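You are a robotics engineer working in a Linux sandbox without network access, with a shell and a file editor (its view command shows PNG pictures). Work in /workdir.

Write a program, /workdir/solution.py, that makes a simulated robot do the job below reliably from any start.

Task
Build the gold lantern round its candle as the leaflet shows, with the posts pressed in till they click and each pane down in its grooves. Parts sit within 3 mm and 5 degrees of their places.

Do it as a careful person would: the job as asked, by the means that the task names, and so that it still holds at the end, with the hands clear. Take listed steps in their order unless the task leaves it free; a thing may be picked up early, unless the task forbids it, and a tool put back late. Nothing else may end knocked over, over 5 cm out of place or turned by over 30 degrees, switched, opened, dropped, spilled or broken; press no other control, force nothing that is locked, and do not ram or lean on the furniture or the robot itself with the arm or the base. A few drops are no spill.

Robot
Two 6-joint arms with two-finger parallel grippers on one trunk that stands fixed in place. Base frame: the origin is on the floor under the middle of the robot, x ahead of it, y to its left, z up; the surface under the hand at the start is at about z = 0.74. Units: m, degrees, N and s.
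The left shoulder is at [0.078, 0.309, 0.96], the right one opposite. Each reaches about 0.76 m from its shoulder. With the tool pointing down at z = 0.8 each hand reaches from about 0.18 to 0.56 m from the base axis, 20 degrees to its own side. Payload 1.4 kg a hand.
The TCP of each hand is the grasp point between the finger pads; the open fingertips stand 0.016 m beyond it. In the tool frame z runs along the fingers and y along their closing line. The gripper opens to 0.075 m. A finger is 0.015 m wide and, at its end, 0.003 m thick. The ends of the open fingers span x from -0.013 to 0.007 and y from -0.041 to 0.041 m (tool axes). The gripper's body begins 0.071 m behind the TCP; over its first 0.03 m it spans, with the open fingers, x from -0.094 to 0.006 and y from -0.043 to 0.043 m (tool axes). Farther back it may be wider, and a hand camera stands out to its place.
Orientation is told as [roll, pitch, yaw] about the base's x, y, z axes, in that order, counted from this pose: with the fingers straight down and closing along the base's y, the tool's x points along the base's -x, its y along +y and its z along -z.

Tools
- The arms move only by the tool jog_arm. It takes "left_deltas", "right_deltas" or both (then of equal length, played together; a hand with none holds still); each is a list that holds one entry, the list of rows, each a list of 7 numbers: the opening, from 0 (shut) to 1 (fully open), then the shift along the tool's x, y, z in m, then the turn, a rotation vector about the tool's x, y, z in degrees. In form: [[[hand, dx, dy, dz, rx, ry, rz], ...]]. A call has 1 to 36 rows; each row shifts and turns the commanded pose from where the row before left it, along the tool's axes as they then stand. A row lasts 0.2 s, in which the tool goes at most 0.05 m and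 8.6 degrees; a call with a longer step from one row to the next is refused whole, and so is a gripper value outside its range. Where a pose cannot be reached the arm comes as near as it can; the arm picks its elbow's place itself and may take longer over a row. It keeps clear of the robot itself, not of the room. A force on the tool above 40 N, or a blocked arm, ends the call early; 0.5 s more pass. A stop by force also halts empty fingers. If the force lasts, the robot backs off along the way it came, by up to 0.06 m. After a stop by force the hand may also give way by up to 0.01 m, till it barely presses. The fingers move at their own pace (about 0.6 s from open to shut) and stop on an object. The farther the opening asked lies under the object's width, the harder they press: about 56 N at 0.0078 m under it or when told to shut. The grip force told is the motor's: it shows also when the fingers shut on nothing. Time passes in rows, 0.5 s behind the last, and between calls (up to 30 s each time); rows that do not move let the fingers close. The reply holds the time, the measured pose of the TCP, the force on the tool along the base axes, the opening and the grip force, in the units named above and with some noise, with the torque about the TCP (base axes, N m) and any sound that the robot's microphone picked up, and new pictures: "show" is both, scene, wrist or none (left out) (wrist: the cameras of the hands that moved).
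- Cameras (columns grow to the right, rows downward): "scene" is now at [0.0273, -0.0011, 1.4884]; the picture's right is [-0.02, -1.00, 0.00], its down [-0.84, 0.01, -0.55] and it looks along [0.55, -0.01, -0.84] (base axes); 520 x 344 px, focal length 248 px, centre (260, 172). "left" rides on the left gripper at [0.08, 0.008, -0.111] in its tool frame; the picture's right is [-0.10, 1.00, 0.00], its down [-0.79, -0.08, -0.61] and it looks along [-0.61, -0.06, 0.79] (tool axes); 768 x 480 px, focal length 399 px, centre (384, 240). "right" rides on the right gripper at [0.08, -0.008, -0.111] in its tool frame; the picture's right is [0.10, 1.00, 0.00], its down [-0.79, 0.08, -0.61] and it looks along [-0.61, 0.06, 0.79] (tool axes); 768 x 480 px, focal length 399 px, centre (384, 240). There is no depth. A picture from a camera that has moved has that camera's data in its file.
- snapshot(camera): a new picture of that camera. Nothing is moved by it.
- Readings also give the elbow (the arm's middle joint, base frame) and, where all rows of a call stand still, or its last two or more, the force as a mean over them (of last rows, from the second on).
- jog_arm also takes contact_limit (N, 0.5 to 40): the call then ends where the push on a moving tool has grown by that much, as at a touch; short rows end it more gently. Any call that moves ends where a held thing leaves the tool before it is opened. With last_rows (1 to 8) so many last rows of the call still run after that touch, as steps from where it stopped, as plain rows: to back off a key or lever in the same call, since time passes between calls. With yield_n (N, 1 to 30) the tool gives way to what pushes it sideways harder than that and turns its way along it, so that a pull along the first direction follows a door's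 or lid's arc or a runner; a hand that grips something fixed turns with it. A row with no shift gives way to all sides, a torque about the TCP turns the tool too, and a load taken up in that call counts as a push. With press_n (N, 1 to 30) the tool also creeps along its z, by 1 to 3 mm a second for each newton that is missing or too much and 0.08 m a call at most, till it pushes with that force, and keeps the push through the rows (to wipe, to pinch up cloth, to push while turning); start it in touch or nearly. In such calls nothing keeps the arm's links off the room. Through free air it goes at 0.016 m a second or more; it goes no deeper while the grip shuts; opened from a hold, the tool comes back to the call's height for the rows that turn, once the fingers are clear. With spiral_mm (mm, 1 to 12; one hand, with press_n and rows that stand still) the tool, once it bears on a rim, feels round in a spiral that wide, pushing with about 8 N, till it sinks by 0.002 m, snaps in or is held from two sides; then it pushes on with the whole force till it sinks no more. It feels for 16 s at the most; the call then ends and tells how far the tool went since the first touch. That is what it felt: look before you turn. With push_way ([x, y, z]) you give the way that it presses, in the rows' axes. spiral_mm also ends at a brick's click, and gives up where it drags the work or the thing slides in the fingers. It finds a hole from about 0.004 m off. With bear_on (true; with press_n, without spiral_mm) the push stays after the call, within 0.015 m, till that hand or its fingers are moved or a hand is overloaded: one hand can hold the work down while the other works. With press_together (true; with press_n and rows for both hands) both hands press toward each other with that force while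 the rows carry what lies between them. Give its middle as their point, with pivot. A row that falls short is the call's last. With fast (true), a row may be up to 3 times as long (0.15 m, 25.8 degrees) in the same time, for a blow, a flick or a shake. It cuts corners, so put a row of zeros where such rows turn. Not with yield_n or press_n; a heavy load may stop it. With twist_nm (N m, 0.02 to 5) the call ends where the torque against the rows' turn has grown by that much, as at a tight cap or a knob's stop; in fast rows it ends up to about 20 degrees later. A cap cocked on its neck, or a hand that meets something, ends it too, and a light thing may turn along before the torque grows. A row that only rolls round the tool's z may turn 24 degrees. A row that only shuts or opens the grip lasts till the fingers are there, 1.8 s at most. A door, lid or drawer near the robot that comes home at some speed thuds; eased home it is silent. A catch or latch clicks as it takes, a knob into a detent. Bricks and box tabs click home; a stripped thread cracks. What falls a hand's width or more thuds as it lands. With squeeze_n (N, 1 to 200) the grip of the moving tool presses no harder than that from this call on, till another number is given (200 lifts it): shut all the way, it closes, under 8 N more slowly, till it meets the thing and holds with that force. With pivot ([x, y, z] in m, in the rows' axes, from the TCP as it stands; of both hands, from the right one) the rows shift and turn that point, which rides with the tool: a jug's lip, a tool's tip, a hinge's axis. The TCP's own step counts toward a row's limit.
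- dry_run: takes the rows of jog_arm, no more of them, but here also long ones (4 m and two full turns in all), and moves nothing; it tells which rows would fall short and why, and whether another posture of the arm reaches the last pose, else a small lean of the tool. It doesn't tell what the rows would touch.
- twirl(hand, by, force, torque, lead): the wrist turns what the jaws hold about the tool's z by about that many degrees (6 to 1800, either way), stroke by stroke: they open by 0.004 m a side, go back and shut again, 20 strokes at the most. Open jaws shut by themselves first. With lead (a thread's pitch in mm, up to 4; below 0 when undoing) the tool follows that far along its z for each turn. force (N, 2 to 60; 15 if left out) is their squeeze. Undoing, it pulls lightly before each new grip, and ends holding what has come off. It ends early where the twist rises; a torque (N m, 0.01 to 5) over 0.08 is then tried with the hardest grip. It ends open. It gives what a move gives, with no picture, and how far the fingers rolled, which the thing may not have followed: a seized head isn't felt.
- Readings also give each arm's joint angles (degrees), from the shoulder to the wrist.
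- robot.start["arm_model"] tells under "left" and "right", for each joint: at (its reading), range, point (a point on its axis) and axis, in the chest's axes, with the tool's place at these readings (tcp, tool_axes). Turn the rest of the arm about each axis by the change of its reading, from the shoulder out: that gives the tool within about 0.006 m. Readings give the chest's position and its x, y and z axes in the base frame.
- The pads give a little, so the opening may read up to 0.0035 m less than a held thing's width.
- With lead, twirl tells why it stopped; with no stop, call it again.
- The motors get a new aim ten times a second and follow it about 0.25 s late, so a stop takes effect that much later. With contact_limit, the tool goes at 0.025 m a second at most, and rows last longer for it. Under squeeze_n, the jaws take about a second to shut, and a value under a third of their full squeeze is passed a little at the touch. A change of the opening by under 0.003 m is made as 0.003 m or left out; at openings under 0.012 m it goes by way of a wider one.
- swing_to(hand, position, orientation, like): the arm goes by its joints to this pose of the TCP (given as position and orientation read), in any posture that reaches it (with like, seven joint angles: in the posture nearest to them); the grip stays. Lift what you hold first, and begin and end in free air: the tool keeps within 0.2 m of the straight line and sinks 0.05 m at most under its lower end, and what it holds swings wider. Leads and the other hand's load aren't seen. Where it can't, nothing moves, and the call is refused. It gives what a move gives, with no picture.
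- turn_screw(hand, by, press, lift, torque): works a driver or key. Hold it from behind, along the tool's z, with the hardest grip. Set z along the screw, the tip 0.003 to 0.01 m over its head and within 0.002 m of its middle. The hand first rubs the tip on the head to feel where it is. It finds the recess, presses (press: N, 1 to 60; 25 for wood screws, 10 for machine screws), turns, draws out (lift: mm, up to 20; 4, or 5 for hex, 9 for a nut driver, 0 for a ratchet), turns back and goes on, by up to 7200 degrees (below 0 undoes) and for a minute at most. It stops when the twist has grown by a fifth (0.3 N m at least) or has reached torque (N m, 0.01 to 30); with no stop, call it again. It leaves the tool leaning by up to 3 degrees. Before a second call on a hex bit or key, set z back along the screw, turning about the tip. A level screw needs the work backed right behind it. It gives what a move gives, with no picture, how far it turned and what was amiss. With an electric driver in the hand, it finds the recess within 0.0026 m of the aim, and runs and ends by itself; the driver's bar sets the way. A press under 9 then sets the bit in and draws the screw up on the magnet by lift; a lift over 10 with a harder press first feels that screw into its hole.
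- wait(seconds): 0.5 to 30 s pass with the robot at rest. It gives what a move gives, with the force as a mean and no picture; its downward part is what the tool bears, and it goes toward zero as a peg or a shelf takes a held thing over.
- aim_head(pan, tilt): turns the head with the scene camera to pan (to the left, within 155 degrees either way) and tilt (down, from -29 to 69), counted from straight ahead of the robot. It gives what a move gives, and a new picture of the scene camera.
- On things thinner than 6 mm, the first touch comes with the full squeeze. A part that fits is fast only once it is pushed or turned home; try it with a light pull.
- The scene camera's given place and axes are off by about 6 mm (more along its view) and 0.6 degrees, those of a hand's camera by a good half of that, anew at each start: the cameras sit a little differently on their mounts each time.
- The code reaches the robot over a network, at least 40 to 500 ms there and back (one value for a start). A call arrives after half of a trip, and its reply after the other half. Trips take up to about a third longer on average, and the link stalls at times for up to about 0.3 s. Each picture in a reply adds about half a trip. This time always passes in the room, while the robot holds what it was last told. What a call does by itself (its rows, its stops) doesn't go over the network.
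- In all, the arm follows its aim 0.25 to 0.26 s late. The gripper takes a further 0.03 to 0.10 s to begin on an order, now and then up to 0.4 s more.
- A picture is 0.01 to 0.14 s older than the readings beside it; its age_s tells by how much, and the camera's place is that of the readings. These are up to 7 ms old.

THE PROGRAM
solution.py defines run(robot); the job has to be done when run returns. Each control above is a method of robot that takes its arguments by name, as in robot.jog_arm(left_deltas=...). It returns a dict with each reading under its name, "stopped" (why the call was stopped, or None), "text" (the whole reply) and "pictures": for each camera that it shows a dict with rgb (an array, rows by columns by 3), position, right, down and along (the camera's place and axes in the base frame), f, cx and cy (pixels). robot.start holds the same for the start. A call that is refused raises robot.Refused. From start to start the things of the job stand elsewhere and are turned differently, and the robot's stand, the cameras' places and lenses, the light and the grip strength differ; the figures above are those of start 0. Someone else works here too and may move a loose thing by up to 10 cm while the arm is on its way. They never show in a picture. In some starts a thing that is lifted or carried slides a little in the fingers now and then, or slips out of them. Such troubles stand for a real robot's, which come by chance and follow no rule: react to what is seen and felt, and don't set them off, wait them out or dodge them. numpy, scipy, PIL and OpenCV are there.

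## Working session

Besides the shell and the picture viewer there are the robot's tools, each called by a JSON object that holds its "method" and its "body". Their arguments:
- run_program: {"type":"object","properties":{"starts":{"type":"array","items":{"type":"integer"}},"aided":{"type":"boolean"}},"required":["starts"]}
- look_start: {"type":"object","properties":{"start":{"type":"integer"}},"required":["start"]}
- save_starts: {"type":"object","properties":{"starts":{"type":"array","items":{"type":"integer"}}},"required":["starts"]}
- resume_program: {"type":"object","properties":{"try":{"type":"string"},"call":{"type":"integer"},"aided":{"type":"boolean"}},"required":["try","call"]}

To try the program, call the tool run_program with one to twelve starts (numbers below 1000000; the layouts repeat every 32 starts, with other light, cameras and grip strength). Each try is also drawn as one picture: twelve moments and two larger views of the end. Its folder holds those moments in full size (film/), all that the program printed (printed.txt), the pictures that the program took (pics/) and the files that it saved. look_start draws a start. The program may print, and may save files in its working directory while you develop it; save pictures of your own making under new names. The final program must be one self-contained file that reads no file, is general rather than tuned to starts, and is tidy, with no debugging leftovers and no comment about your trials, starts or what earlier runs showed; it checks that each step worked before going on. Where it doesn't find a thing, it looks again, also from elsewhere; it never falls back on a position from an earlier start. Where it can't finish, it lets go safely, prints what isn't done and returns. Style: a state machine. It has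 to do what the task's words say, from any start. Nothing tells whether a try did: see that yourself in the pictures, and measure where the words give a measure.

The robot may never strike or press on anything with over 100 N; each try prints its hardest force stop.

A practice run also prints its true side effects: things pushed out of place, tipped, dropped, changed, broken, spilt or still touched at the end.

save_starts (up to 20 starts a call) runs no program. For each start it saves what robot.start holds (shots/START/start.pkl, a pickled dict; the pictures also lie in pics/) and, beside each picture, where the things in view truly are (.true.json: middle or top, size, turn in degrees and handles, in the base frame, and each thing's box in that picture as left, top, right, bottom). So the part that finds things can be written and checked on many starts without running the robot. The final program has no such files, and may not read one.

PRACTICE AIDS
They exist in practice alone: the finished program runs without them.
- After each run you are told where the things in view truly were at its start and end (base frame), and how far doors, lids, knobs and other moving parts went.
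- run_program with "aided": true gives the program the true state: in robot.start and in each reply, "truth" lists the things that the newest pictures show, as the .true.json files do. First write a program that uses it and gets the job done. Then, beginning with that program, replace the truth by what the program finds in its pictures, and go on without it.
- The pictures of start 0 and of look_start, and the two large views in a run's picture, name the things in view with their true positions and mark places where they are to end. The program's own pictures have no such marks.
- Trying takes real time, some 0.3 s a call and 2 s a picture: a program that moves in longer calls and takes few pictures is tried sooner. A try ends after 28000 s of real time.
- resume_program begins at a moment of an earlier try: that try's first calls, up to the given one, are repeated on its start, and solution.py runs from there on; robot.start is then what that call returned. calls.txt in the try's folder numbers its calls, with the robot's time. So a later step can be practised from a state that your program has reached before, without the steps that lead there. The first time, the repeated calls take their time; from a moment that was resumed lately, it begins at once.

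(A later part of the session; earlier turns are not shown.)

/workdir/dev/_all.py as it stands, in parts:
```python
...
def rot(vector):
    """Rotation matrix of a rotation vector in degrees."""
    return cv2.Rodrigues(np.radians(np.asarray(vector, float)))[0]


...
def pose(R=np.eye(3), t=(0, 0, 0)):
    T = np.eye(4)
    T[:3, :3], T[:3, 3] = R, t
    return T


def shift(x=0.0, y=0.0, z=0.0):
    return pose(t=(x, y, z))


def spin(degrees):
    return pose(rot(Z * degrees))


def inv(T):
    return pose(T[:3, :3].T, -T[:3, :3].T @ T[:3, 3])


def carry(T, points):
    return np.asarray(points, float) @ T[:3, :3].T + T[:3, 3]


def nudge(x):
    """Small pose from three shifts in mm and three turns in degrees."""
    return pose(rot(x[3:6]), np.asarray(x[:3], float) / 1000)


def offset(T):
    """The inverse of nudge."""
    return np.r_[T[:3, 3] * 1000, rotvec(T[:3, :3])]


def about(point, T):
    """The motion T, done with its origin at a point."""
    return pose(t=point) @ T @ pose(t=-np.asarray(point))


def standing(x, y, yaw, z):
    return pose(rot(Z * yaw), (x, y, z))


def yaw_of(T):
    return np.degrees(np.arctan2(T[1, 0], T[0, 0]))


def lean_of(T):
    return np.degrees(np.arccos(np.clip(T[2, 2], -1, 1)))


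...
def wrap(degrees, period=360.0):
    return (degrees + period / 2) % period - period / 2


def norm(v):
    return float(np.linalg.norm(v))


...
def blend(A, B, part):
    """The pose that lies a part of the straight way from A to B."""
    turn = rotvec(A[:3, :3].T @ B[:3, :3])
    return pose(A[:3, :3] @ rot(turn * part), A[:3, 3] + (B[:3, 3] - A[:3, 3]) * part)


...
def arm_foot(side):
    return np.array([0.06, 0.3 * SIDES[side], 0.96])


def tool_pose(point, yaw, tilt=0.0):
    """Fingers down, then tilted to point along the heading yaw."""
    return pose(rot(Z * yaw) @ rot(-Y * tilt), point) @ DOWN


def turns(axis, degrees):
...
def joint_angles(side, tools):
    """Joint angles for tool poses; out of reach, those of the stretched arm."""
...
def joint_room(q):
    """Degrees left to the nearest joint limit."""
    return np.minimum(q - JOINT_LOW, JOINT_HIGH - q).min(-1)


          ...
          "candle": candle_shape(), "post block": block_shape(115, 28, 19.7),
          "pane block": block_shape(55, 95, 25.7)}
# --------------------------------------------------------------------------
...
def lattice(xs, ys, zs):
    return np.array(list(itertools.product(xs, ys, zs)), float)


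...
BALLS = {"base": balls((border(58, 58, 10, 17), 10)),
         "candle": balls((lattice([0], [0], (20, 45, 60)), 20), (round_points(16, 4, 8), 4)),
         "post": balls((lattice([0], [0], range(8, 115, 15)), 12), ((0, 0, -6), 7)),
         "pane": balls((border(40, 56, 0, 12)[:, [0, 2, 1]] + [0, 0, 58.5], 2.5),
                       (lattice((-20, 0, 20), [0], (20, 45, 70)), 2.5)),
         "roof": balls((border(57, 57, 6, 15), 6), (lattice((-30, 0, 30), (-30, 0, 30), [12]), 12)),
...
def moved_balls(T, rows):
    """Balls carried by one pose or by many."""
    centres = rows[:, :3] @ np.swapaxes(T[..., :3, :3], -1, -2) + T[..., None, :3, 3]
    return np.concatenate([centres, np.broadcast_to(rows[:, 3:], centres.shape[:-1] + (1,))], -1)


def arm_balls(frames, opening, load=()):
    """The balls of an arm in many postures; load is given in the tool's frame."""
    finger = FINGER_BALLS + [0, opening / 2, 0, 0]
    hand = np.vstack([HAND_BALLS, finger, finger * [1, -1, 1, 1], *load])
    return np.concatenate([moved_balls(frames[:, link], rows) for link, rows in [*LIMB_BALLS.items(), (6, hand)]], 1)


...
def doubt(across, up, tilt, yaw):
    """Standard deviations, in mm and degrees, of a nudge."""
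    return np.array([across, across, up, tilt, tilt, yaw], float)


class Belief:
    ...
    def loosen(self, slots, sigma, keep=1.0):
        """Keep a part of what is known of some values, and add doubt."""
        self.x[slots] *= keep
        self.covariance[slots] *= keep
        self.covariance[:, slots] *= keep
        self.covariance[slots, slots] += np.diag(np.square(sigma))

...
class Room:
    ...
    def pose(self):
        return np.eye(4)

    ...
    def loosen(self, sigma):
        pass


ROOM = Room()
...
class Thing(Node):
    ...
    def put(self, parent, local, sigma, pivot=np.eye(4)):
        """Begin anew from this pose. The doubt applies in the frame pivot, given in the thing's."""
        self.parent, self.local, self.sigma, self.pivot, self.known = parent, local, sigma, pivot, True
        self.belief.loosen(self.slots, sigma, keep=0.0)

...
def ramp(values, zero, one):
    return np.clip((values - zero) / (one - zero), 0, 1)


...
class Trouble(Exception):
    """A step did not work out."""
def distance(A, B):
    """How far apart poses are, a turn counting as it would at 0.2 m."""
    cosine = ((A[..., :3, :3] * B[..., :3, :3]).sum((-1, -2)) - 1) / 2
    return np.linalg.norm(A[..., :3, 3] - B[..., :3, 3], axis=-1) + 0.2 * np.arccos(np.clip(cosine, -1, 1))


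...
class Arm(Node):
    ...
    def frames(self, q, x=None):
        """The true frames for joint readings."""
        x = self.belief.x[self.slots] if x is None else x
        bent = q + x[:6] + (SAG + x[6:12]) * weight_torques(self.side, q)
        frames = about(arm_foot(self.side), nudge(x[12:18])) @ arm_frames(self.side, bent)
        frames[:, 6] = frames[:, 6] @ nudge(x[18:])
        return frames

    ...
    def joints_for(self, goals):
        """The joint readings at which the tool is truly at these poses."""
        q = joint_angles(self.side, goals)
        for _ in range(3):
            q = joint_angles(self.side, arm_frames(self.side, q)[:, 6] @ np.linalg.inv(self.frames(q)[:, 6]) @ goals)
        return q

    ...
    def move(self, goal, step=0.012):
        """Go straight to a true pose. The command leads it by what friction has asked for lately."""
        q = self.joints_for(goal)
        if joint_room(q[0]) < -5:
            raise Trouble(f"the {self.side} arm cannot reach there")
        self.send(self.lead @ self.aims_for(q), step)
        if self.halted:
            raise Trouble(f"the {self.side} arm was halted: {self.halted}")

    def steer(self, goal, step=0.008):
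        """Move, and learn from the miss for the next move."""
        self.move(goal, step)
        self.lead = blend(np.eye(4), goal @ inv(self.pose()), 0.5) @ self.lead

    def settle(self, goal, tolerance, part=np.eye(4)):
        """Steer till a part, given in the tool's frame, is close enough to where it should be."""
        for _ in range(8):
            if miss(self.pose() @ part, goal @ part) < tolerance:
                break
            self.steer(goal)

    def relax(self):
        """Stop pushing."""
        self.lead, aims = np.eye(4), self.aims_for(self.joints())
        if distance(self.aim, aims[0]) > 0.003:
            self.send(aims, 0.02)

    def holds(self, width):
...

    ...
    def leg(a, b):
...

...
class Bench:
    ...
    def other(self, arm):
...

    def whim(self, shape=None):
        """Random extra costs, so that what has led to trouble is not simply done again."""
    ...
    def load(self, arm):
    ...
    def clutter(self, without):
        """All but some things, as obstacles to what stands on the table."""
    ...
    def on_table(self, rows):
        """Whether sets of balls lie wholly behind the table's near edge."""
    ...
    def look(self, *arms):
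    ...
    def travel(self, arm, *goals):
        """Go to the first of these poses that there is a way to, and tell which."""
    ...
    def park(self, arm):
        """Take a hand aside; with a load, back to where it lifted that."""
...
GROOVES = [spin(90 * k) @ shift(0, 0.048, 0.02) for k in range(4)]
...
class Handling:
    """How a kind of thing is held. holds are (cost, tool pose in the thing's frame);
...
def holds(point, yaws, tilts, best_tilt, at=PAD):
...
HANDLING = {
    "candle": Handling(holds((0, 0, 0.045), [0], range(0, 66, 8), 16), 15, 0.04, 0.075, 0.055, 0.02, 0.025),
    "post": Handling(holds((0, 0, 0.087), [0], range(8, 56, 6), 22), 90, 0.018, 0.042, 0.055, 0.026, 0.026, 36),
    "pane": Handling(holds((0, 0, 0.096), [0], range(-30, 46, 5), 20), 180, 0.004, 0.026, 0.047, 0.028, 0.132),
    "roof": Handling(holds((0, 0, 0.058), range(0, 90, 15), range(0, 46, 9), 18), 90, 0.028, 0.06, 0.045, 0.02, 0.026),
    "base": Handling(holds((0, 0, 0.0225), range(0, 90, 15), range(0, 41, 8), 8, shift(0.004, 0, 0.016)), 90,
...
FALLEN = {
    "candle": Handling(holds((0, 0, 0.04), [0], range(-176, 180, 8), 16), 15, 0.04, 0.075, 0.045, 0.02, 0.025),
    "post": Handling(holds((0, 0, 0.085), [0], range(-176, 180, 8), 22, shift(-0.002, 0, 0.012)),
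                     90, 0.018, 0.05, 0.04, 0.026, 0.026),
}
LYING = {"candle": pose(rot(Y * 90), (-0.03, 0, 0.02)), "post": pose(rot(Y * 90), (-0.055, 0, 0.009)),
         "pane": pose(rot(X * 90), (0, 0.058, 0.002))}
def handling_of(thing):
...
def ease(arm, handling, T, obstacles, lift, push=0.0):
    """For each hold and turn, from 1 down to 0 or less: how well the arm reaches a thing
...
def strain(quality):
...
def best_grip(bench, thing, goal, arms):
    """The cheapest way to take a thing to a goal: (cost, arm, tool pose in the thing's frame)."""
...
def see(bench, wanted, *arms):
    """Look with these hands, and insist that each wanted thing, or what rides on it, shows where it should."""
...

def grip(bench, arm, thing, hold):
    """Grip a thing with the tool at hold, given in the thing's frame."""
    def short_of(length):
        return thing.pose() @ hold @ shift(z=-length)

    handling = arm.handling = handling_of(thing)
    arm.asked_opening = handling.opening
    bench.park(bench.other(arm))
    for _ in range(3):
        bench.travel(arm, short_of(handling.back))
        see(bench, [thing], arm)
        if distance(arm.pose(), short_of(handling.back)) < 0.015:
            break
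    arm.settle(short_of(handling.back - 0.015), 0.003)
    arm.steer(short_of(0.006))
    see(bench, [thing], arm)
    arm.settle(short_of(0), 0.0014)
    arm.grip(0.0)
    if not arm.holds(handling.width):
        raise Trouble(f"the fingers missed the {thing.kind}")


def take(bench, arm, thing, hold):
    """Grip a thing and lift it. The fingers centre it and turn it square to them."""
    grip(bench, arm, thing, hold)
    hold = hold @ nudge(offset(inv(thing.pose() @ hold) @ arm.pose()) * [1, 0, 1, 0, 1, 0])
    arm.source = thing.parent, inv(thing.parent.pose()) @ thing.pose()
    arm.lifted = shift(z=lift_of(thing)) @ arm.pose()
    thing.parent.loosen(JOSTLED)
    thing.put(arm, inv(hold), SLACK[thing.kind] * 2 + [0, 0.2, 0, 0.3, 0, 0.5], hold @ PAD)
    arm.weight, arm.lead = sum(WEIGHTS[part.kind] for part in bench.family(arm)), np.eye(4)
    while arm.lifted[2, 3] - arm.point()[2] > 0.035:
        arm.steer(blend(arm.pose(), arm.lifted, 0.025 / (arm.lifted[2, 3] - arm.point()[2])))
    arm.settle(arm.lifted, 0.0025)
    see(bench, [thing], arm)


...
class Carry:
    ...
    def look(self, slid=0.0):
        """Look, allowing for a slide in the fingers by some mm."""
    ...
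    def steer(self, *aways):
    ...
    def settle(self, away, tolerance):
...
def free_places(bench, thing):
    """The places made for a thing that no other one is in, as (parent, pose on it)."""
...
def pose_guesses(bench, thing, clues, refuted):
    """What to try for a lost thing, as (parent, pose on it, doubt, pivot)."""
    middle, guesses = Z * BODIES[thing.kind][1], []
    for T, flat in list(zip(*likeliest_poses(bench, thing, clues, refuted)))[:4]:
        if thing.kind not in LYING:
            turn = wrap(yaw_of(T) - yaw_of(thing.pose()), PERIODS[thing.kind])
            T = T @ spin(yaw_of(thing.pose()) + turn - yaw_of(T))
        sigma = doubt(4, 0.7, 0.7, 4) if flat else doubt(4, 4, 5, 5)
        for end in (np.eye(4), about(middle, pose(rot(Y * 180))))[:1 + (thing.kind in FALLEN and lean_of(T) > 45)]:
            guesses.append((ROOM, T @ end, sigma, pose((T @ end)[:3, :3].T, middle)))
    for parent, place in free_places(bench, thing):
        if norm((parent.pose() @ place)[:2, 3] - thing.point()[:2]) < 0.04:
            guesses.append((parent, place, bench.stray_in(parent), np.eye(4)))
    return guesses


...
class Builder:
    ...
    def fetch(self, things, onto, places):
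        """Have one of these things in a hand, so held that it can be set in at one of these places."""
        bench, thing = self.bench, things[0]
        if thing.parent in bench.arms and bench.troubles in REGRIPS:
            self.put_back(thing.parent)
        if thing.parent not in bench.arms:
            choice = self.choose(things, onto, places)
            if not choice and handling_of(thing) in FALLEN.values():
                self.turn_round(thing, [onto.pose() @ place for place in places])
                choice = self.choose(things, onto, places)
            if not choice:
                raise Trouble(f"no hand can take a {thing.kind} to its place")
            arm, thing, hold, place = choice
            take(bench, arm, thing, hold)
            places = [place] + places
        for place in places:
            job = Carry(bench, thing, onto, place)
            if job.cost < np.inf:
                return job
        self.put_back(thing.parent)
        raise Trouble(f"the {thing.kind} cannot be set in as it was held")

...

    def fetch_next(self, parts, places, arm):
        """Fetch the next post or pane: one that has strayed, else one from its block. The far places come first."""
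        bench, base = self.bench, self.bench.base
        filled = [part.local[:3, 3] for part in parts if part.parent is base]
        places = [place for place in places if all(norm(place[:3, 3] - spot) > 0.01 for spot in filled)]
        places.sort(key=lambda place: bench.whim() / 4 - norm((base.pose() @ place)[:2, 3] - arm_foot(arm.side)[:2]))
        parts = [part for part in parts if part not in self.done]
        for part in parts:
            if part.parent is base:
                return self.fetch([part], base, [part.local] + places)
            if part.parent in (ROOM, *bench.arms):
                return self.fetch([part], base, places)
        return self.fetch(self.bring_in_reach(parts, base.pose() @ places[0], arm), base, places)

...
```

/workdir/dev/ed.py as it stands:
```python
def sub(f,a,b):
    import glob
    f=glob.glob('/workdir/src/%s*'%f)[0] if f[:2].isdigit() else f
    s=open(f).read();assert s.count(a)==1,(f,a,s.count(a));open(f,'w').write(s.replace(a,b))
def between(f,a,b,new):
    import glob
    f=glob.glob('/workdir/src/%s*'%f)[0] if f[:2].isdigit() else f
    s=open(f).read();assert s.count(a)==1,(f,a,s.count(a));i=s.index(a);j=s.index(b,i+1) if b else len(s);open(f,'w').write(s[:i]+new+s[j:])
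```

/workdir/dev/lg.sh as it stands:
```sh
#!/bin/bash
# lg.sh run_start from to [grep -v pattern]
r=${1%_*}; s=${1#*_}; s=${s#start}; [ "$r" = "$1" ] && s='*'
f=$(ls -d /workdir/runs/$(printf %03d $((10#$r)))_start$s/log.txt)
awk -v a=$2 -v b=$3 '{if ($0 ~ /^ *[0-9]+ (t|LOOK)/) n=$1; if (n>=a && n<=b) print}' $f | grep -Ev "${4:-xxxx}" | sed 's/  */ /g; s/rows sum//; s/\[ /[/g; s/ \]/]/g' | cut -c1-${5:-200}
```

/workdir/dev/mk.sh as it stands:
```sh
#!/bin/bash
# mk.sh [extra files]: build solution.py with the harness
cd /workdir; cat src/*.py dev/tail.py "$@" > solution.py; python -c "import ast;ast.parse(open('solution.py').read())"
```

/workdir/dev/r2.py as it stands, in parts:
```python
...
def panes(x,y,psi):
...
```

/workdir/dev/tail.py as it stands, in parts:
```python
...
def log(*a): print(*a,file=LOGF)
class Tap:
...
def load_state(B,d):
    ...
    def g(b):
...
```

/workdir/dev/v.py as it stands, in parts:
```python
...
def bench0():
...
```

```bash
cd /workdir/dev; cat > ../src/57_flat.py <<'E'


# --------------------------------------------------------------------------
# A pane that lies flat is too wide for the fingers. It is slid to a stop and tipped up against that.
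# --------------------------------------------------------------------------
PANE_LENGTH, TIPS, GRIP_SLOPE = 0.117, shift(0.001, 0, 0.0155), 62
FACE = shift(0, -0.002, PANE_LENGTH / 2) @ pose(rot(X * 90))
BEFORE_STOP = shift(0, PANE_LENGTH / 2 + 0.01, 0.004)
PRESSING = Handling([(abs(y) * 12 + tilt / 60, tool_pose((0, y, 0), yaw, tilt) @ inv(TIPS))
                     for y, yaw, tilt in lattice((-0.025, 0, 0.025), range(0, 180, 20), (0, 25, 45))],
                    180, 0.06, 0.06, 0.03, 0.0, 0.0)
STOPS = {"base": [spin(90 * k) @ shift(x, 0.067) for k in range(4) for x in (-0.025, 0, 0.025)],
         "pane block": [spin(180 * k) @ side for k in range(2) for side in
                        (shift(0, 0.095), *(spin(90) @ shift(x, 0.055) for x in (-0.04, 0, 0.04)))]}


def face_of(pane):
    """A frame in the middle of a pane's upper face, with y along its length."""
    faces = [pane.pose() @ turn @ FACE for turn in (np.eye(4), spin(180))]
    return max(faces, key=lambda face: face[2, 2])


def propped(slope):
    """A pane with its foot at a stop. The stop faces along y."""
    return pose(rot(X * (slope - 90)), (0, 0.003, 0.002))


def tipping(hold, lead_in=0.012):
    """Tool poses at a stop. The back of one finger pushes the pane's end and lifts it along an arc.
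    Then it lets the pane fall onto the other finger, and the hand goes to the hold."""
    def pushing(slope, radius, lean):
        tip = propped(slope) @ shift(0, 0.002, PANE_LENGTH + radius)
        hand = tool_pose((0, PRESSING.opening / 2 + 0.003, 0), 0 if hold[1, 1] > 0 else 180)
        return pose(rot(-X * lean), tip[:3, 3]) @ hand @ inv(TIPS)

    arc = [pushing(slope, -0.007, slope * 45 / 78) for slope in range(0, 79, 6)]
    return np.array([pushing(0, lead_in + 0.01, 0)] + arc + [pushing(78, 0.005, 45), propped(GRIP_SLOPE) @ hold])


def best_slide(bench, pane, goal):
    """The cost of sliding a pane's face to a goal by way of at most one other pose, and the first leg."""
    def legs(starts, ends):
        steps = ends - starts
        steps[:, 2] = wrap(steps[:, 2], 180)
        x, y, yaw = (starts[..., None, :] + steps[:, None] * np.linspace(0, 1, 9)[:, None]).reshape(-1, 3).T
        faces = turns(2, yaw)
        faces[:, :3, 3] = np.c_[x, y, np.full(len(x), goal[2, 3])]
        gaps = bench.clutter([pane]).gaps(moved_balls(faces @ inv(FACE), BALLS["pane"]))
        risks = np.clip(0.007 - gaps, 0, None) * 3000 + ramp(gaps, 0.03, 0) + (x < bench.edge + 0.035) * 30
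        lengths = np.hypot(steps[:, 0], steps[:, 1]) + np.abs(steps[:, 2]) / 1000
        return lengths * (3 + risks.reshape(-1, 9).mean(1)), faces[8::9]

    start, end = (np.r_[T[:2, 3], yaw_of(T)] for T in (face_of(pane), goal))
    ways = np.vstack([end, bench.random.uniform((0.24, -0.4, 0), (0.58, 0.25, 180), (150, 3)),
                      start + bench.random.normal(size=(100, 3)) * (0.06, 0.06, 25)])
    costs, stations = legs(start, ways)
    costs += legs(ways, end)[0] + 0.1 * (np.arange(len(ways)) > 0)
    return costs.min(), stations[costs.argmin()]


def best_stop(bench, pane, goal):
    """Where to tip a pane up so that it can be taken to a goal: the cost, the thing that stops it,
    the stop's frame, the arm, its hold, and where to slide the pane first."""
    now, options = pane.local, [(np.inf,) + (None,) * 5]
    for holder in (bench.base, bench.pane_block):
        for stop in holder.pose() @ STOPS[holder.kind]:
            pane.local = stop @ propped(GRIP_SLOPE) @ inv(pane.pose()) @ now
            cost, arm, hold = best_grip(bench, pane, goal, bench.arms)
            pane.local, obstacles = now, bench.obstacles(arm, [pane], other_arm=False)
            q, obstacles.floor = arm.joints_for(stop @ tipping(hold)), 0.0
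            gaps = obstacles.gaps(arm_balls(arm.frames(q), PRESSING.opening))
            cost += strain(min(joint_room(q).min() / 15, gaps.min() / 0.02, 1)) + 0.4 * (holder is not bench.base)
            rows = moved_balls(stop @ BEFORE_STOP @ inv(FACE), BALLS["pane"])
            if cost < np.inf and bench.on_table(rows + [0.02, 0, 0, 0]) and bench.clutter([pane]).gaps(rows) > 0.005:
                length, station = best_slide(bench, pane, stop @ BEFORE_STOP)
                options.append((cost / 2 + length, holder, stop, arm, hold, station))
    return min(options, key=lambda option: option[0])


def slide_flat(bench, pane, station):
    """Press on a pane with both fingertips and slide it toward a pose, as far as one hand can."""
    faces, options = np.array([blend(face_of(pane), station, part) for part in np.linspace(0, 1, 7)]), []
    for arm in bench.arms:
        obstacles = bench.obstacles(arm, [pane], other_arm=False)
        obstacles.floor -= 0.012
        costs = strain(np.minimum.accumulate([ease(arm, PRESSING, face, obstacles, 0) for face in faces]))[1:]
        costs += PRESSING.costs[:, None] + bench.whim(costs.shape[1:]) - np.arange(6)[:, None, None] * 0.4
        last, hold, turn = np.unravel_index(costs.argmin(), costs.shape)
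        options.append((costs.min(), arm, PRESSING.turns[turn] @ PRESSING.holds[hold], last + 2))
    cost, arm, hold, count = min(options, key=lambda option: option[0])
    if cost == np.inf:
        raise Trouble("no hand can reach the pane to slide it")
    approach(bench, arm, pane, inv(pane.pose()) @ faces[0] @ hold, PRESSING)
    arm.settle(face_of(pane) @ hold @ shift(z=-0.004), 0.002)
    arm.weight = -5.0
    try:
        for face in faces[:count]:
            arm.steer(face @ hold)
    finally:
        arm.weight = 0.0
        pane.put(ROOM, blend(faces[0], face, 0.9) @ inv(FACE), doubt(7, 0.7, 0.7, 9), FACE)
    arm.relax()
    arm.steer(arm.pose() @ shift(z=-PRESSING.back), 0.012)
    see(bench, [pane], arm)


def tip_up(bench, arm, pane, holder, stop, hold):
    """Raise a pane that lies before a stop, grip it and lift it."""
    tools = tipping(hold)
    approach(bench, arm, pane, inv(pane.pose()) @ stop @ tools[0], PRESSING)
    x, y, _, _, _, yaw = offset(inv(stop) @ face_of(pane))
    yaw = wrap(yaw, 180)
    stop = stop @ standing(x / 1000, y / 1000, yaw, 0) @ shift(y=0.042 * abs(np.radians(yaw)) - y / 1000)
    arm.settle(shift(z=0.003) @ stop @ tools[0], 0.002)
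    arm.move(shift(z=-0.003) @ stop @ tools[:2], 0.006)
    pane.put(ROOM, stop @ propped(GRIP_SLOPE), doubt(5, 5, 5, 5))
    holder.loosen(doubt(3, 0, 0, 2))
    arm.move(stop @ tools[2:-1], 0.008)
    arm.steer(stop @ tools[-1])
    arm.handling = HANDLING["pane"]
    close_on(arm, pane)
    lift(bench, arm, pane, hold)
    arm.source = free_places(bench, pane)[-1]
E
cat > e.py <<'E'
from ed import *
between('56','def grip(bench, arm, thing, hold):','    hold = hold @ nudge(offset','''def approach(bench, arm, thing, hold, handling):
    """Bring the tool to a little behind hold, which is given in the thing's frame, and look."""
    arm.asked_opening = handling.opening
    bench.park(bench.other(arm))
    for _ in range(3):
        bench.travel(arm, thing.pose() @ hold @ shift(z=-handling.back))
        see(bench, [thing], arm)
        if distance(arm.pose(), thing.pose() @ hold @ shift(z=-handling.back)) < 0.015:
            return


def close_on(arm, thing):
    arm.grip(0.0)
    if not arm.holds(arm.handling.width):
        raise Trouble(f"the fingers missed the {thing.kind}")


def grip(bench, arm, thing, hold):
    def short_of(length):
        return thing.pose() @ hold @ shift(z=-length)

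    arm.handling = handling_of(thing)
    approach(bench, arm, thing, hold, arm.handling)
    arm.settle(short_of(arm.handling.back - 0.015), 0.003)
    arm.steer(short_of(0.006))
    see(bench, [thing], arm)
    arm.settle(short_of(0), 0.0014)
    close_on(arm, thing)


def take(bench, arm, thing, hold):
    grip(bench, arm, thing, hold)
    lift(bench, arm, thing, hold)


def lift(bench, arm, thing, hold):
    """Lift a thing that is gripped. The fingers have centred it and turned it square to them."""
''')
sub('40','if joint_room(q[0]) < -5:','if joint_room(q).min() < -5:')
sub('40','"""Go straight to a true pose.','"""Go straight to a true pose, or through several.')
sub('52','''                     90, 0.018, 0.05, 0.04, 0.026, 0.026),
''','''                     90, 0.018, 0.05, 0.04, 0.026, 0.026),
    "pane": Handling(holds((0, 0, 0.098), [0], range(-60, 61, 10), 10), 180, 0.004, 0.03, 0.04, 0.028, 0.132),
''')
between('58','''        for end in (np.eye(4), about(middle''','''    for parent, place in free_places''','''        ends = sorted((T, T @ about(middle, pose(rot(Y * 180)))), key=lean_of)
        for end in ends[:1 + (thing.kind in ("candle", "post") and lean_of(T) > 45)]:
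            guesses.append((ROOM, end, sigma, pose(end[:3, :3].T, middle)))
''')
sub('60','''            if not choice and handling_of(thing) in FALLEN.values():
''','''            if not choice and thing.kind == "pane" and thing.parent is ROOM:
                self.pick_up_flat(thing, onto.pose() @ places[0])
                return self.fetch(things, onto, places)
            if not choice and handling_of(thing) in FALLEN.values():
''')
sub('60','''    def fetch_next(self''','''    def pick_up_flat(self, pane, goal):
        for _ in range(8):
            cost, holder, stop, arm, hold, station = best_stop(self.bench, pane, goal)
            if cost == np.inf:
                break
            x, y, z, _, _, yaw = offset(inv(stop @ BEFORE_STOP) @ face_of(pane))
            if max(abs(x) / 12, abs(y) / 10, z / 4, abs(wrap(yaw, 180)) / 7) < 1:
                return tip_up(self.bench, arm, pane, holder, stop, hold)
            slide_flat(self.bench, pane, station)
        raise Trouble("the pane cannot be brought to a stop to be tipped up")

    def fetch_next(self''')
E
python e.py; cat > p4.py <<'E'
from v import *
B=bench0();d,pl,name=pickle.load(open(W+'runs/026_start7/state_759.pkl','rb'));load_state(B,d);p=B.panes[3]
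goal=B.base.pose()@GROOVES[1];print(goal[:3,3])
t=time.time();o=best_stop(B,p,goal);print(time.time()-t,o[0],o[1].kind,o[2],o[3].side,o[4],o[5],sep='\n')
for T in o[2]@tipping(o[4]): print(T[:3,3]*1000,T[:3,2],joint_angles(o[3].side,T))
E
python p4.py
```

```text
[ 0.27 -0.09  0.76]
0.8807926177978516
1.4442496345708271
pane block
[[ 0.99 -0.17  0.    0.45]
 [ 0.17  0.99  0.   -0.35]
 [-0.   -0.    1.    0.74]
 [ 0.    0.    0.    1.  ]]
right
[[-0.87  0.    0.5  -0.01]
 [ 0.    1.    0.    0.  ]
 [-0.5   0.   -0.87  0.1 ]
 [ 0.    0.    0.    1.  ]]
[[-0.3   0.95  0.    0.33]
 [-0.95 -0.3   0.   -0.25]
 [ 0.    0.    1.    0.74]
 [ 0.    0.    0.    1.  ]]
[ 422.24 -174.24  754.71] [-0. -0. -1.] [[18.26 48.44 89.07 42.56 90.16  8.35]]
[ 427.23 -202.81  754.79] [-0. -0. -1.] [[14.38 47.83 90.24 42.   90.17  4.47]]
[ 427.15 -202.3   764.28] [ 0.01 -0.06 -1.  ] [[15.8  46.97 89.41 44.05 93.61  5.9 ]]
[ 427.3  -203.1   773.62] [ 0.02 -0.12 -0.99] [[17.03 46.3  88.43 46.21 97.03  7.17]]
[ 427.67 -205.19  782.69] [ 0.03 -0.18 -0.98] [[ 18.07  45.81  87.37  48.38 100.44   8.29]]
[ 428.27 -208.55  791.38] [ 0.04 -0.24 -0.97] [[ 18.92  45.48  86.3   50.51 103.83   9.27]]
[ 429.08 -213.13  799.57] [ 0.05 -0.3  -0.95] [[ 19.58  45.28  85.28  52.52 107.21  10.12]]
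[ 430.09 -218.88  807.17] [ 0.06 -0.35 -0.93] [[ 20.06  45.2   84.35  54.36 110.59  10.85]]
[ 431.29 -225.73  814.07] [ 0.07 -0.41 -0.91] [[ 20.36  45.22  83.57  55.96 113.96  11.45]]
[ 432.68 -233.62  820.19] [ 0.08 -0.46 -0.88] [[ 20.49  45.33  82.97  57.29 117.34  11.93]]
[ 434.23 -242.45  825.42] [ 0.09 -0.51 -0.85] [[ 20.46  45.53  82.57  58.31 120.73  12.3 ]]
[ 435.92 -252.13  829.72] [ 0.1  -0.56 -0.82] [[ 20.28  45.81  82.39  58.98 124.13  12.56]]
[ 437.75 -262.55  833.  ] [ 0.11 -0.61 -0.79] [[ 19.95  46.18  82.42  59.28 127.55  12.7 ]]
[ 439.68 -273.6   835.23] [ 0.11 -0.66 -0.75] [[ 19.49  46.64  82.65  59.19 130.99  12.73]]
[ 441.7  -285.18  836.35] [ 0.12 -0.7  -0.7 ] [[ 18.9   47.22  83.06  58.7  134.46  12.64]]
[ 441.28 -282.68  848.08] [ 0.12 -0.7  -0.7 ] [[ 19.23  46.23  81.96  61.11 134.41  13.1 ]]
[ 437.41 -296.84  832.58] [ 0.56 -0.32 -0.76] [[ 12.8   18.01 127.92   2.03 115.69 -12.31]]
```

```bash
cd /workdir/dev; cat >> p4.py <<'E'
now=p.local
for holder in (B.base,B.pane_block):
  for stop in holder.pose()@STOPS[holder.kind]:
    p.local=stop@propped(GRIP_SLOPE)@inv(p.pose())@now
    cost,arm,hold=best_grip(B,p,goal,B.arms);p.local=now;ob=B.obstacles(arm,[p],other_arm=False);ob.floor=0
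    q=arm.joints_for(stop@tipping(hold));g=ob.gaps(arm_balls(arm.frames(q),.06))
    print(holder.kind,stop[:2,3],stop[:2,1],round(cost,2),arm.side,hold[:3,2],joint_room(q).min().round(),(g[[0,1,7,-2,-1]]*1000).round(),round(best_slide(B,p,stop@BEFORE_STOP)[0],2))
for tilt in range(-60,61,10):
    h=Handling(holds((0,0,.098),[0],[tilt],10),180,.004,.03,.04,.028,.132)
    print(tilt,[[ease(a,h,B.base.pose()@g,B.obstacles(a,B.panes,other_arm=False),.132).max().round(1) for g in GROOVES] for a in B.arms])
E
python p4.py | tail -33
```

```text
base [ 0.29 -0.02] [-0.06  1.  ] 2.32 left [ 0.17  0.   -0.98] 35.0 [ 8. 10. 17. 26.  7.] 8.6
base [ 0.32 -0.02] [-0.06  1.  ] 1.56 left [ 0.17  0.   -0.98] 41.0 [26. 35. 38. 46. 24.] 8.95
base [ 0.34 -0.02] [-0.06  1.  ] 0.27 left [ 0.34  0.   -0.94] 41.0 [18. 41. 62. 42. 23.] 7.9
base [ 0.25 -0.12] [-1.   -0.06] inf left [-0.87  0.   -0.5 ] -61.0 [-55. -55. -36. -26. -33.] 5.64
base [ 0.25 -0.09] [-1.   -0.06] inf left [-0.87  0.   -0.5 ] -61.0 [-55. -55. -36. -26. -35.] 5.86
base [ 0.25 -0.07] [-1.   -0.06] inf left [-0.87  0.   -0.5 ] -61.0 [-55. -55. -36. -26. -37.] 6.56
base [ 0.35 -0.16] [ 0.06 -1.  ] 0.2 right [-0.34  0.   -0.94] 38.0 [-6. 18. 52. 42. 28.] 0.81
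base [ 0.32 -0.16] [ 0.06 -1.  ] 0.38 right [-0.34  0.   -0.94] 32.0 [-3. 21. 54. 48. 18.] 0.74
base [ 0.3  -0.16] [ 0.06 -1.  ] 0.63 right [-0.17  0.   -0.98] 37.0 [-1. 23. 42. 42. 21.] 0.68
base [ 0.39 -0.06] [1.   0.06] 0.84 left [ 0.64  0.   -0.77] -27.0 [25. 25. 14. 19. 28.] 2.11
base [ 0.39 -0.09] [1.   0.06] 1.01 left [ 0.64  0.   -0.77] -26.0 [25. 25.  5. 11. 31.] 1.95
base [ 0.39 -0.11] [1.   0.06] 1.99 left [ 0.77  0.   -0.64] -25.0 [25. 25. -4. -0. 28.] 1.61
pane block [ 0.52 -0.39] [0.99 0.17] inf left [-0.87  0.   -0.5 ] -47.0 [  2.  -9. -17. -23. -16.] 5.13
pane block [ 0.37 -0.36] [-0.17  0.99] 0.42 right [ 0.34  0.   -0.94] 36.0 [-14.  10.   6.  45.  45.] 0.77
pane block [ 0.41 -0.35] [-0.17  0.99] 0.17 right [ 0.34  0.   -0.94] 32.0 [-12.   9.   5.  47.  70.] 0.88
pane block [ 0.45 -0.35] [-0.17  0.99] 0.25 right [ 0.34  0.   -0.94] 27.0 [18. 29. 32. 58. 70.] 1.02
pane block [ 0.33 -0.42] [-0.99 -0.17] 0.37 right [-0.34  0.   -0.94] 15.0 [-48. -20.  -3.  10.  27.] 0.95
pane block [ 0.47 -0.46] [ 0.17 -0.99] 0.4 right [-0.5   0.   -0.87] -30.0 [28. 28. 32. 31. 65.] 9.79
pane block [ 0.43 -0.46] [ 0.17 -0.99] 0.59 right [-0.5   0.   -0.87] -31.0 [28. 37. 33. 31. 69.] 9.28
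pane block [ 0.39 -0.47] [ 0.17 -0.99] 0.69 right [-0.5   0.   -0.87] -33.0 [42. 52. 33. 31. 69.] 8.05
-60 [[np.float64(-1.0), np.float64(-1.0), np.float64(-1.0), np.float64(-1.0)], [np.float64(-1.0), np.float64(0.3), np.float64(-1.0), np.float64(0.3)]]
-50 [[np.float64(-1.0), np.float64(-1.0), np.float64(-0.9), np.float64(-1.0)], [np.float64(-1.0), np.float64(0.3), np.float64(-1.0), np.float64(0.3)]]
-40 [[np.float64(-0.1), np.float64(-1.0), np.float64(0.2), np.float64(-1.0)], [np.float64(-0.2), np.float64(0.3), np.float64(-1.0), np.float64(0.3)]]
-30 [[np.float64(0.3), np.float64(-1.0), np.float64(0.3), np.float64(-1.0)], [np.float64(-1.0), np.float64(0.2), np.float64(-1.0), np.float64(0.3)]]
-20 [[np.float64(0.3), np.float64(-1.0), np.float64(-0.0), np.float64(-1.0)], [np.float64(-1.0), np.float64(-0.0), np.float64(-0.8), np.float64(0.3)]]
-10 [[np.float64(0.3), np.float64(-1.0), np.float64(-0.6), np.float64(-1.0)], [np.float64(-0.5), np.float64(-0.1), np.float64(-0.2), np.float64(0.1)]]
0 [[np.float64(0.1), np.float64(-0.8), np.float64(-0.7), np.float64(-0.7)], [np.float64(0.0), np.float64(0.3), np.float64(0.3), np.float64(-0.0)]]
10 [[np.float64(0.3), np.float64(0.2), np.float64(-0.5), np.float64(-0.4)], [np.float64(0.6), np.float64(0.7), np.float64(0.8), np.float64(0.4)]]
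20 [[np.float64(0.7), np.float64(1.0), np.float64(-0.4), np.float64(0.4)], [np.float64(1.0), np.float64(1.0), np.float64(1.0), np.float64(0.7)]]
30 [[np.float64(0.4), np.float64(1.0), np.float64(-0.4), np.float64(1.0)], [np.float64(0.4), np.float64(1.0), np.float64(0.7), np.float64(1.0)]]
40 [[np.float64(-1.0), np.float64(0.7), np.float64(-1.0), np.float64(0.6)], [np.float64(-1.0), np.float64(0.6), np.float64(-1.0), np.float64(0.6)]]
50 [[np.float64(-1.0), np.float64(0.4), np.float64(-1.0), np.float64(0.3)], [np.float64(-1.0), np.float64(0.3), np.float64(-1.0), np.float64(0.3)]]
60 [[np.float64(-1.0), np.float64(0.3), np.float64(-1.0), np.float64(0.3)], [np.float64(-1.0), np.float64(0.3), np.float64(-1.0), np.float64(0.3)]]
```

```bash
cd /workdir/dev; cat > e.py <<'E'
from ed import *
sub('57','def tipping(hold, lead_in=0.012):','def tipping(hold):')
sub('57','pushing(0, lead_in + 0.01, 0)','pushing(0, 0.022, 0)')
sub('57','PRESSING.opening / 2 + 0.003','FALLEN["pane"].opening / 2 + 0.003')
sub('57','arm.frames(q), PRESSING.opening))','arm.frames(q), FALLEN["pane"].opening))')
sub('57','gaps.min() / 0.02, 1)','gaps.min() / 0.012, 1)')
sub('57','''    tools = tipping(hold)
    approach(bench, arm, pane, inv(pane.pose()) @ stop @ tools[0], PRESSING)
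''','''    tools, arm.handling = tipping(hold), FALLEN["pane"]
    approach(bench, arm, pane, inv(pane.pose()) @ stop @ tools[0], arm.handling)
''')
sub('57','''    arm.handling = HANDLING["pane"]
''','')
sub('57','''    arm.source = free_places(bench, pane)[-1]
''','''    slots = [place for place in free_places(bench, pane) if place[0] is bench.pane_block]
    arm.source = min(slots, key=lambda slot: norm(carry(slot[0].pose(), slot[1][:3, 3]) - arm_foot(arm.side)))
''')
sub('52','180, 0.004, 0.03, 0.04, 0.028, 0.132','180, 0.004, 0.04, 0.04, 0.028, 0.132')
E
python e.py; cat >> tail.py <<'E'
_best_stop=best_stop
def best_stop(B,p,goal):
    t=time.process_time();o=_best_stop(B,p,goal);F=face_of(p)
    log('     STOP','%.2f'%o[0],*(() if o[1] is None else (o[1].kind,o[2][:2,3]*1000,o[2][:2,1],o[3].side,o[4][:3,2],'station',o[5][:2,3]*1000,round(yaw_of(o[5])),'off',offset(inv(o[2]@BEFORE_STOP)@F))),'from',F[:3,3]*1000,round(yaw_of(F)),'%.1fs'%(time.process_time()-t));return o
E
echo "RESUME='/workdir/runs/026_start7/state_759.pkl'" > x_res.py; ./mk.sh dev/x_res.py
```

```text
(no output)
```

{"method": "resume_program", "body": {"try": "026_start7", "call": 759, "aided": true}}

```text
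start 7: the program ran to its end; ended at 1212 s after 273 calls; force stops 0; side effects: none; picture: runs/029_start7/film.png
truly, at the start (base frame, m): lantern base middle [0.49, -0.167, 0.754], turned 59.0 degrees; lantern candle middle [0.442, 0.015, 0.78], turned -29.0 degrees; lantern roof middle [0.324, 0.282, 0.776], turned 71.0 degrees; trellis pane middle [0.341, -0.42, 0.804], turned -80.0 degrees; trellis pane middle [0.39, -0.411, 0.804], turned -80.0 degrees; trellis pane middle [0.44, -0.403, 0.804], turned -80.0 degrees; trellis pane middle [0.489, -0.395, 0.804], turned -80.0 degrees; lantern post middle [0.577, 0.244, 0.813], turned -101.0 degrees; lantern post middle [0.565, 0.185, 0.813], turned -101.0 degrees; lantern post middle [0.553, 0.127, 0.813], turned -101.0 degrees; lantern post middle [0.541, 0.068, 0.813], turned -101.0 degrees; slotted block middle [0.415, -0.407, 0.753], turned -80.0 degrees; post block middle [0.559, 0.156, 0.75], turned -101.0 degrees
truly, at the end (base frame, m): lantern base middle [0.317, -0.09, 0.754], turned 93.0 degrees; lantern candle middle [0.316, -0.09, 0.8], turned -31.0 degrees; lantern roof middle [0.324, 0.282, 0.776], turned 71.0 degrees; trellis pane middle [0.365, -0.088, 0.818], turned 93.0 degrees; trellis pane middle [0.314, -0.042, 0.818], turned 3.0 degrees; trellis pane middle [0.319, -0.138, 0.818], turned 3.0 degrees; trellis pane middle [0.317, -0.216, 0.742], turned 3.0 degrees; lantern post middle [0.367, -0.135, 0.814], turned 3.0 degrees; lantern post middle [0.362, -0.039, 0.814], turned 93.0 degrees; lantern post middle [0.266, -0.044, 0.814], turned -177.0 degrees; lantern post middle [0.271, -0.14, 0.814], turned -177.0 degrees; slotted block middle [0.415, -0.407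, 0.753], turned -80.0 degrees; large crystal ball middle [0.46, -0.675, 0.757], turned -90.0 degrees
96 set_pane Trouble: the fingers missed the pane
113 set_pane Trouble: the pane is not seen where it should be
122 set_pane Trouble: no hand can reach the pane to slide it
143 set_pane Trouble: the fingers missed the pane
165 set_pane Trouble: the pane is not seen where it should be
183 set_pane Trouble: the pane is not seen where it should be
220 set_pane Trouble: the fingers missed the pane
267 set_pane Trouble: the fingers missed the pane
Not done: pane (1), roof (1)
calls 273 pics 92 real s 285 cpu 48
```

```bash
cd /workdir; dev/lg.sh 029_7 0 200 "miss|settle| t[0-9]" 230 | head -70; cat runs/029_start7/printed.txt
```

```text
 0 t STATE recover
 2 t STATE survey
 4 LOOK s base:2/0.50 postB:37/0.92 paneB:31/0.77 pane3:65/0.66 0.1s
 10 LOOK s base:72/0.75 roof:60/1.00 postB:71/0.87 paneB:89/0.89 candle:14/1.00 post0:24/0.62 post1:21/0.62 post2:21/0.86 post3:21/0.67 pane0:45/0.87 pane1:8/0.75 pane2:23/0.74 pane3:114/0.84 0.1s
 11 LOOK l roof:36/1.00 postB:139/1.00 0.1s
 12 LOOK r base:13/0.62 paneB:117/0.98 post3:47/0.96 pane2:8/0.88 0.1s
 12 t STATE set_pane
 STOP 0.86 base [299.27 -158.28] [0.06 -1.] right [-0.17 0. -0.98] station [256.74 -243.08] -145 off [51.16 -19.01 -0.78 0.09 -0.11 72.32] from [251.2 -210.77 743.26] -104 1.1s
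 15 LOOK r base:103/0.97 paneB:49/0.98 post0:93/0.86 post3:41/0.95 pane2:81/0.80 pane3:181/0.94 0.2s
 SHIFT pane3 [27.74 0.09 -5.56 -0.06 -20.83 0.25]
 26 LOOK r base:15/1.00 paneB:23/1.00 pane3:179/0.60 0.1s
 STOP 0.79 base [299.56 -158.38] [0.06 -1.] right [-0.17 0. -0.98] station [285.36 -270.32] -144 off [59.39 6.56 -0.22 -0.12 0.25 56.38] from [244.89 -236.94 743.83] -120 1.2s
 29 LOOK r base:88/0.99 postB:62/0.95 post0:22/0.91 post1:10/0.90 post3:71/0.96 pane2:38/0.95 pane3:246/0.90 0.2s
 SHIFT pane3 [6.44 -0.02 -1.22 -0.02 -8.67 -0.17]
 44 LOOK r base:61/0.92 roof:3/1.00 post0:53/0.83 post1:22/0.91 post3:15/0.87 pane2:92/0.76 pane3:246/0.89 0.1s
 STOP 0.50 base [324.58 -156.95] [0.06 -1.] right [-0.34 0. -0.94] station [328.8 -225.32] -176 off [49.09 35.75 -0.02 0.04 -0.11 43.73] from [282. -264.02 743.98] -133 1.2s
 47 LOOK r base:19/1.00 paneB:49/0.98 post1:19/0.58 pane2:13/0.69 pane3:237/0.84 0.1s
 SHIFT pane3 [-1.62 0.21 -3.01 -0.06 -3.83 -0.11]
 58 LOOK r base:68/0.91 paneB:54/0.98 post0:53/0.68 post3:5/0.60 pane2:88/0.73 pane3:244/0.86 0.1s
 STOP 0.20 base [324.38 -157.08] [0.06 -1.] right [-0.34 0. -0.94] station [328.56 -225.45] -176 off [-0.61 -0.09 -0.28 -0.05 -0.09 8.23] from [329.16 -225.32 743.69] -168 1.2s
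 61 LOOK r base:51/0.76 paneB:54/0.96 post0:46/0.63 post3:53/0.96 pane2:100/0.76 pane3:249/0.87 0.1s
 SHIFT pane3 [6.66 0.2 -0.09 -0.1 -7.04 -0.14]
 72 LOOK r base:52/0.98 paneB:52/0.98 post0:27/0.96 post3:66/0.98 pane2:105/0.83 pane3:248/0.84 0.1s
 STOP 0.17 base [324.32 -157.08] [0.06 -1.] right [-0.34 0. -0.94] station [328.48 -225.45] -177 off [-0.65 -0.54 -0.34 -0.1 -0.12 7.89] from [329.1 -224.87 743.64] -169 1.2s
 75 LOOK r base:67/0.96 paneB:59/1.00 post0:53/0.81 pane2:85/0.69 pane3:235/0.85 0.1s
 SHIFT pane3 [4.69 0.35 -0.87 -0.09 -5.11 -0.12]
 87 LOOK r base:68/0.93 paneB:55/0.95 post0:54/0.80 post3:6/0.83 pane2:90/0.73 pane3:248/0.88 0.1s
 STOP 0.19 base [324.28 -157.12] [0.06 -1.] right [-0.17 0. -0.98] station [328.43 -225.5] -177 off [-0.63 -1.21 -0.48 -0.09 -0.09 5.91] from [328.99 -224.25 743.5] -171 1.2s
 90 LOOK r base:42/1.00 postB:13/1.00 paneB:83/0.96 post3:33/0.97 pane2:16/0.75 pane3:267/0.82 0.1s
 96 t STATE recover
 101 t STATE survey
 SHIFT pane3 [7.29 7.1 2.85 -8.09 7.88 -0.33]
 103 LOOK s base:71/0.73 roof:60/1.00 postB:71/0.80 paneB:25/0.92 candle:13/1.00 post0:28/0.57 post1:21/0.52 post2:20/0.85 post3:19/0.79 pane0:45/0.69 pane1:10/0.60 pane2:25/0.88 pane3:82/0.59 0.3s
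 107 LOOK s base:72/0.75 roof:60/1.00 postB:70/0.87 paneB:89/0.90 candle:13/1.00 post0:28/0.61 post1:22/0.55 post2:21/0.81 post3:20/0.70 pane0:43/0.65 pane1:10/0.70 pane2:24/0.83 pane3:89/0.64 0.1s
 108 LOOK l roof:36/1.00 postB:139/1.00 0.1s
 109 LOOK r base:13/0.69 paneB:120/0.97 post3:46/0.96 pane2:8/1.00 MISSING ['pane3'] 0.2s
 109 t STATE set_pane
 112 LOOK r base:56/0.80 roof:37/0.81 postB:5/0.80 paneB:74/0.99 post0:132/0.83 post1:110/0.97 post2:27/0.85 post3:94/0.94 pane0:46/0.61 pane1:98/0.59 pane2:176/0.79 MISSING ['pane3'] 0.6s
 113 LOOK r base:56/0.82 roof:36/0.81 postB:5/0.80 paneB:74/0.99 post0:131/0.84 post1:110/0.97 post2:27/0.85 post3:94/0.94 pane0:47/0.55 pane1:98/0.59 pane2:176/0.78 MISSING ['pane3'] 0.6s
 113 t TROUBLE Trouble('the pane is not seen where it should be')
 113 t STATE recover
 114 t STATE survey
 116 LOOK s base:72/0.75 roof:60/1.00 postB:70/0.79 paneB:46/0.87 candle:11/1.00 post0:28/0.57 post1:21/0.52 post2:19/0.84 post3:17/0.71 pane0:46/0.67 pane1:10/0.70 pane2:26/0.88 pane3:89/0.60 0.1s
 120 LOOK s base:72/0.75 roof:60/1.00 postB:70/0.89 paneB:93/0.96 candle:12/1.00 post0:27/0.59 post1:21/0.52 post2:19/0.84 post3:18/0.67 pane0:45/0.76 pane1:10/0.70 pane2:27/0.67 pane3:92/0.62 0.3s
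 121 LOOK l roof:35/1.00 postB:138/1.00 0.1s
 SHIFT pane3 [4.16 8.53 -2.93 -9.02 6.06 -4.48]
 122 LOOK r base:13/0.46 paneB:115/0.98 post3:44/0.98 pane2:7/1.00 pane3:21/0.14 0.2s
 122 t STATE set_pane
 STOP 0.51 base [298.21 -159.08] [0.06 -1.] right [-0.17 0. -0.98] station [302.26 -227.46] -177 off [-0.78 -6.81 28.1 42.37 5.11 -9.74] from [302.66 -220.62 772.1] 176 1.4s
 122 t TROUBLE Trouble('no hand can reach the pane to slide it')
 122 t STATE recover
 123 t STATE survey
 SHIFT pane3 [-9.17 -1.23 -5.75 1.15 -2.87 -6.67]
 125 LOOK s base:72/0.74 roof:60/1.00 postB:71/0.89 paneB:93/0.94 candle:12/1.00 post0:28/0.61 post1:21/0.52 post2:18/0.83 post3:18/0.67 pane0:46/0.72 pane1:10/0.70 pane2:26/0.73 pane3:83/0.72 0.3s
 127 LOOK s base:73/0.74 roof:60/1.00 postB:71/0.82 paneB:93/0.97 candle:12/1.00 post0:28/0.57 post1:21/0.52 post2:19/0.84 post3:18/0.67 pane0:45/0.69 pane1:10/0.70 pane2:26/0.81 pane3:82/0.74 0.1s
 128 LOOK l roof:35/1.00 postB:138/1.00 0.1s
 129 LOOK r base:10/0.80 paneB:114/0.97 post3:41/0.98 pane2:3/1.00 MISSING ['pane3'] 0.2s
 129 t STATE set_pane
 132 LOOK r base:54/0.76 postB:26/1.00 paneB:36/0.89 post0:114/0.91 post1:35/1.00 post2:20/0.90 post3:95/0.93 pane0:38/0.61 pane1:88/0.64 pane2:181/0.79 MISSING ['pane3'] 0.6s
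 SHIFT pane3 [9.16 -20.97 5.69 -4.61 -4.38 5.69]
 133 LOOK r base:36/0.83 postB:26/1.00 paneB:36/0.89 post0:115/0.90 post1:35/1.00 post2:20/0.95 post3:96/0.93 pane0:37/0.68 pane1:88/0.61 pane2:182/0.79 pane3:99/0.59 0.2s
 136 LOOK r base:68/0.84 roof:8/1.00 postB:16/0.88 paneB:37/1.00 post0:129/0.84 post1:102/0.86 post2:18/0.89 post3:87/0.95 pane0:32/0.81 pane1:52/0.73 pane2:191/0.83 MISSING ['pane3'] 0.6s
 137 LOOK r base:48/0.90 roof:10/1.00 postB:17/0.94 paneB:37/1.00 post0:130/0.83 post1:101/0.86 post2:19/0.89 post3:87/0.94 pane0:31/0.77 pane1:49/0.73 pane2:187/0.82 pane3:90/0.61 0.5s
 140 LOOK r base:91/0.91 roof:14/1.00 paneB:17/0.94 post0:122/0.85 post1:105/0.86 post2:12/1.00 post3:75/0.96 pane2:192/0.88 MISSING ['pane3'] 0.6s
 SHIFT pane3 [3.01 0.08 1.45 -2.67 0. 0.01]
 141 LOOK r base:72/0.92 roof:15/1.00 paneB:17/1.00 post0:122/0.85 post1:101/0.84 post2:12/1.00 post3:76/0.97 pane2:192/0.88 pane3:126/0.61 0.4s
 143 t STATE recover
 147 t STATE survey
 SHIFT pane3 [-0.88 0.05 -5.8 -0.02 -0.48 0.07]
 149 LOOK s base:72/0.71 roof:60/1.00 postB:71/0.82 paneB:56/0.86 candle:11/1.00 post0:27/0.67 post1:21/0.52 post2:22/0.86 post3:17/0.71 pane0:43/0.72 pane1:5/0.80 pane2:28/0.75 pane3:83/0.72 0.1s
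96 set_pane Trouble: the fingers missed the pane
113 set_pane Trouble: the pane is not seen where it should be
122 set_pane Trouble: no hand can reach the pane to slide it
143 set_pane Trouble: the fingers missed the pane
165 set_pane Trouble: the pane is not seen where it should be
183 set_pane Trouble: the pane is not seen where it should be
220 set_pane Trouble: the fingers missed the pane
267 set_pane Trouble: the fingers missed the pane
Not done: pane (1), roof (1)
calls 273 pics 92 real s 285 cpu 48
```

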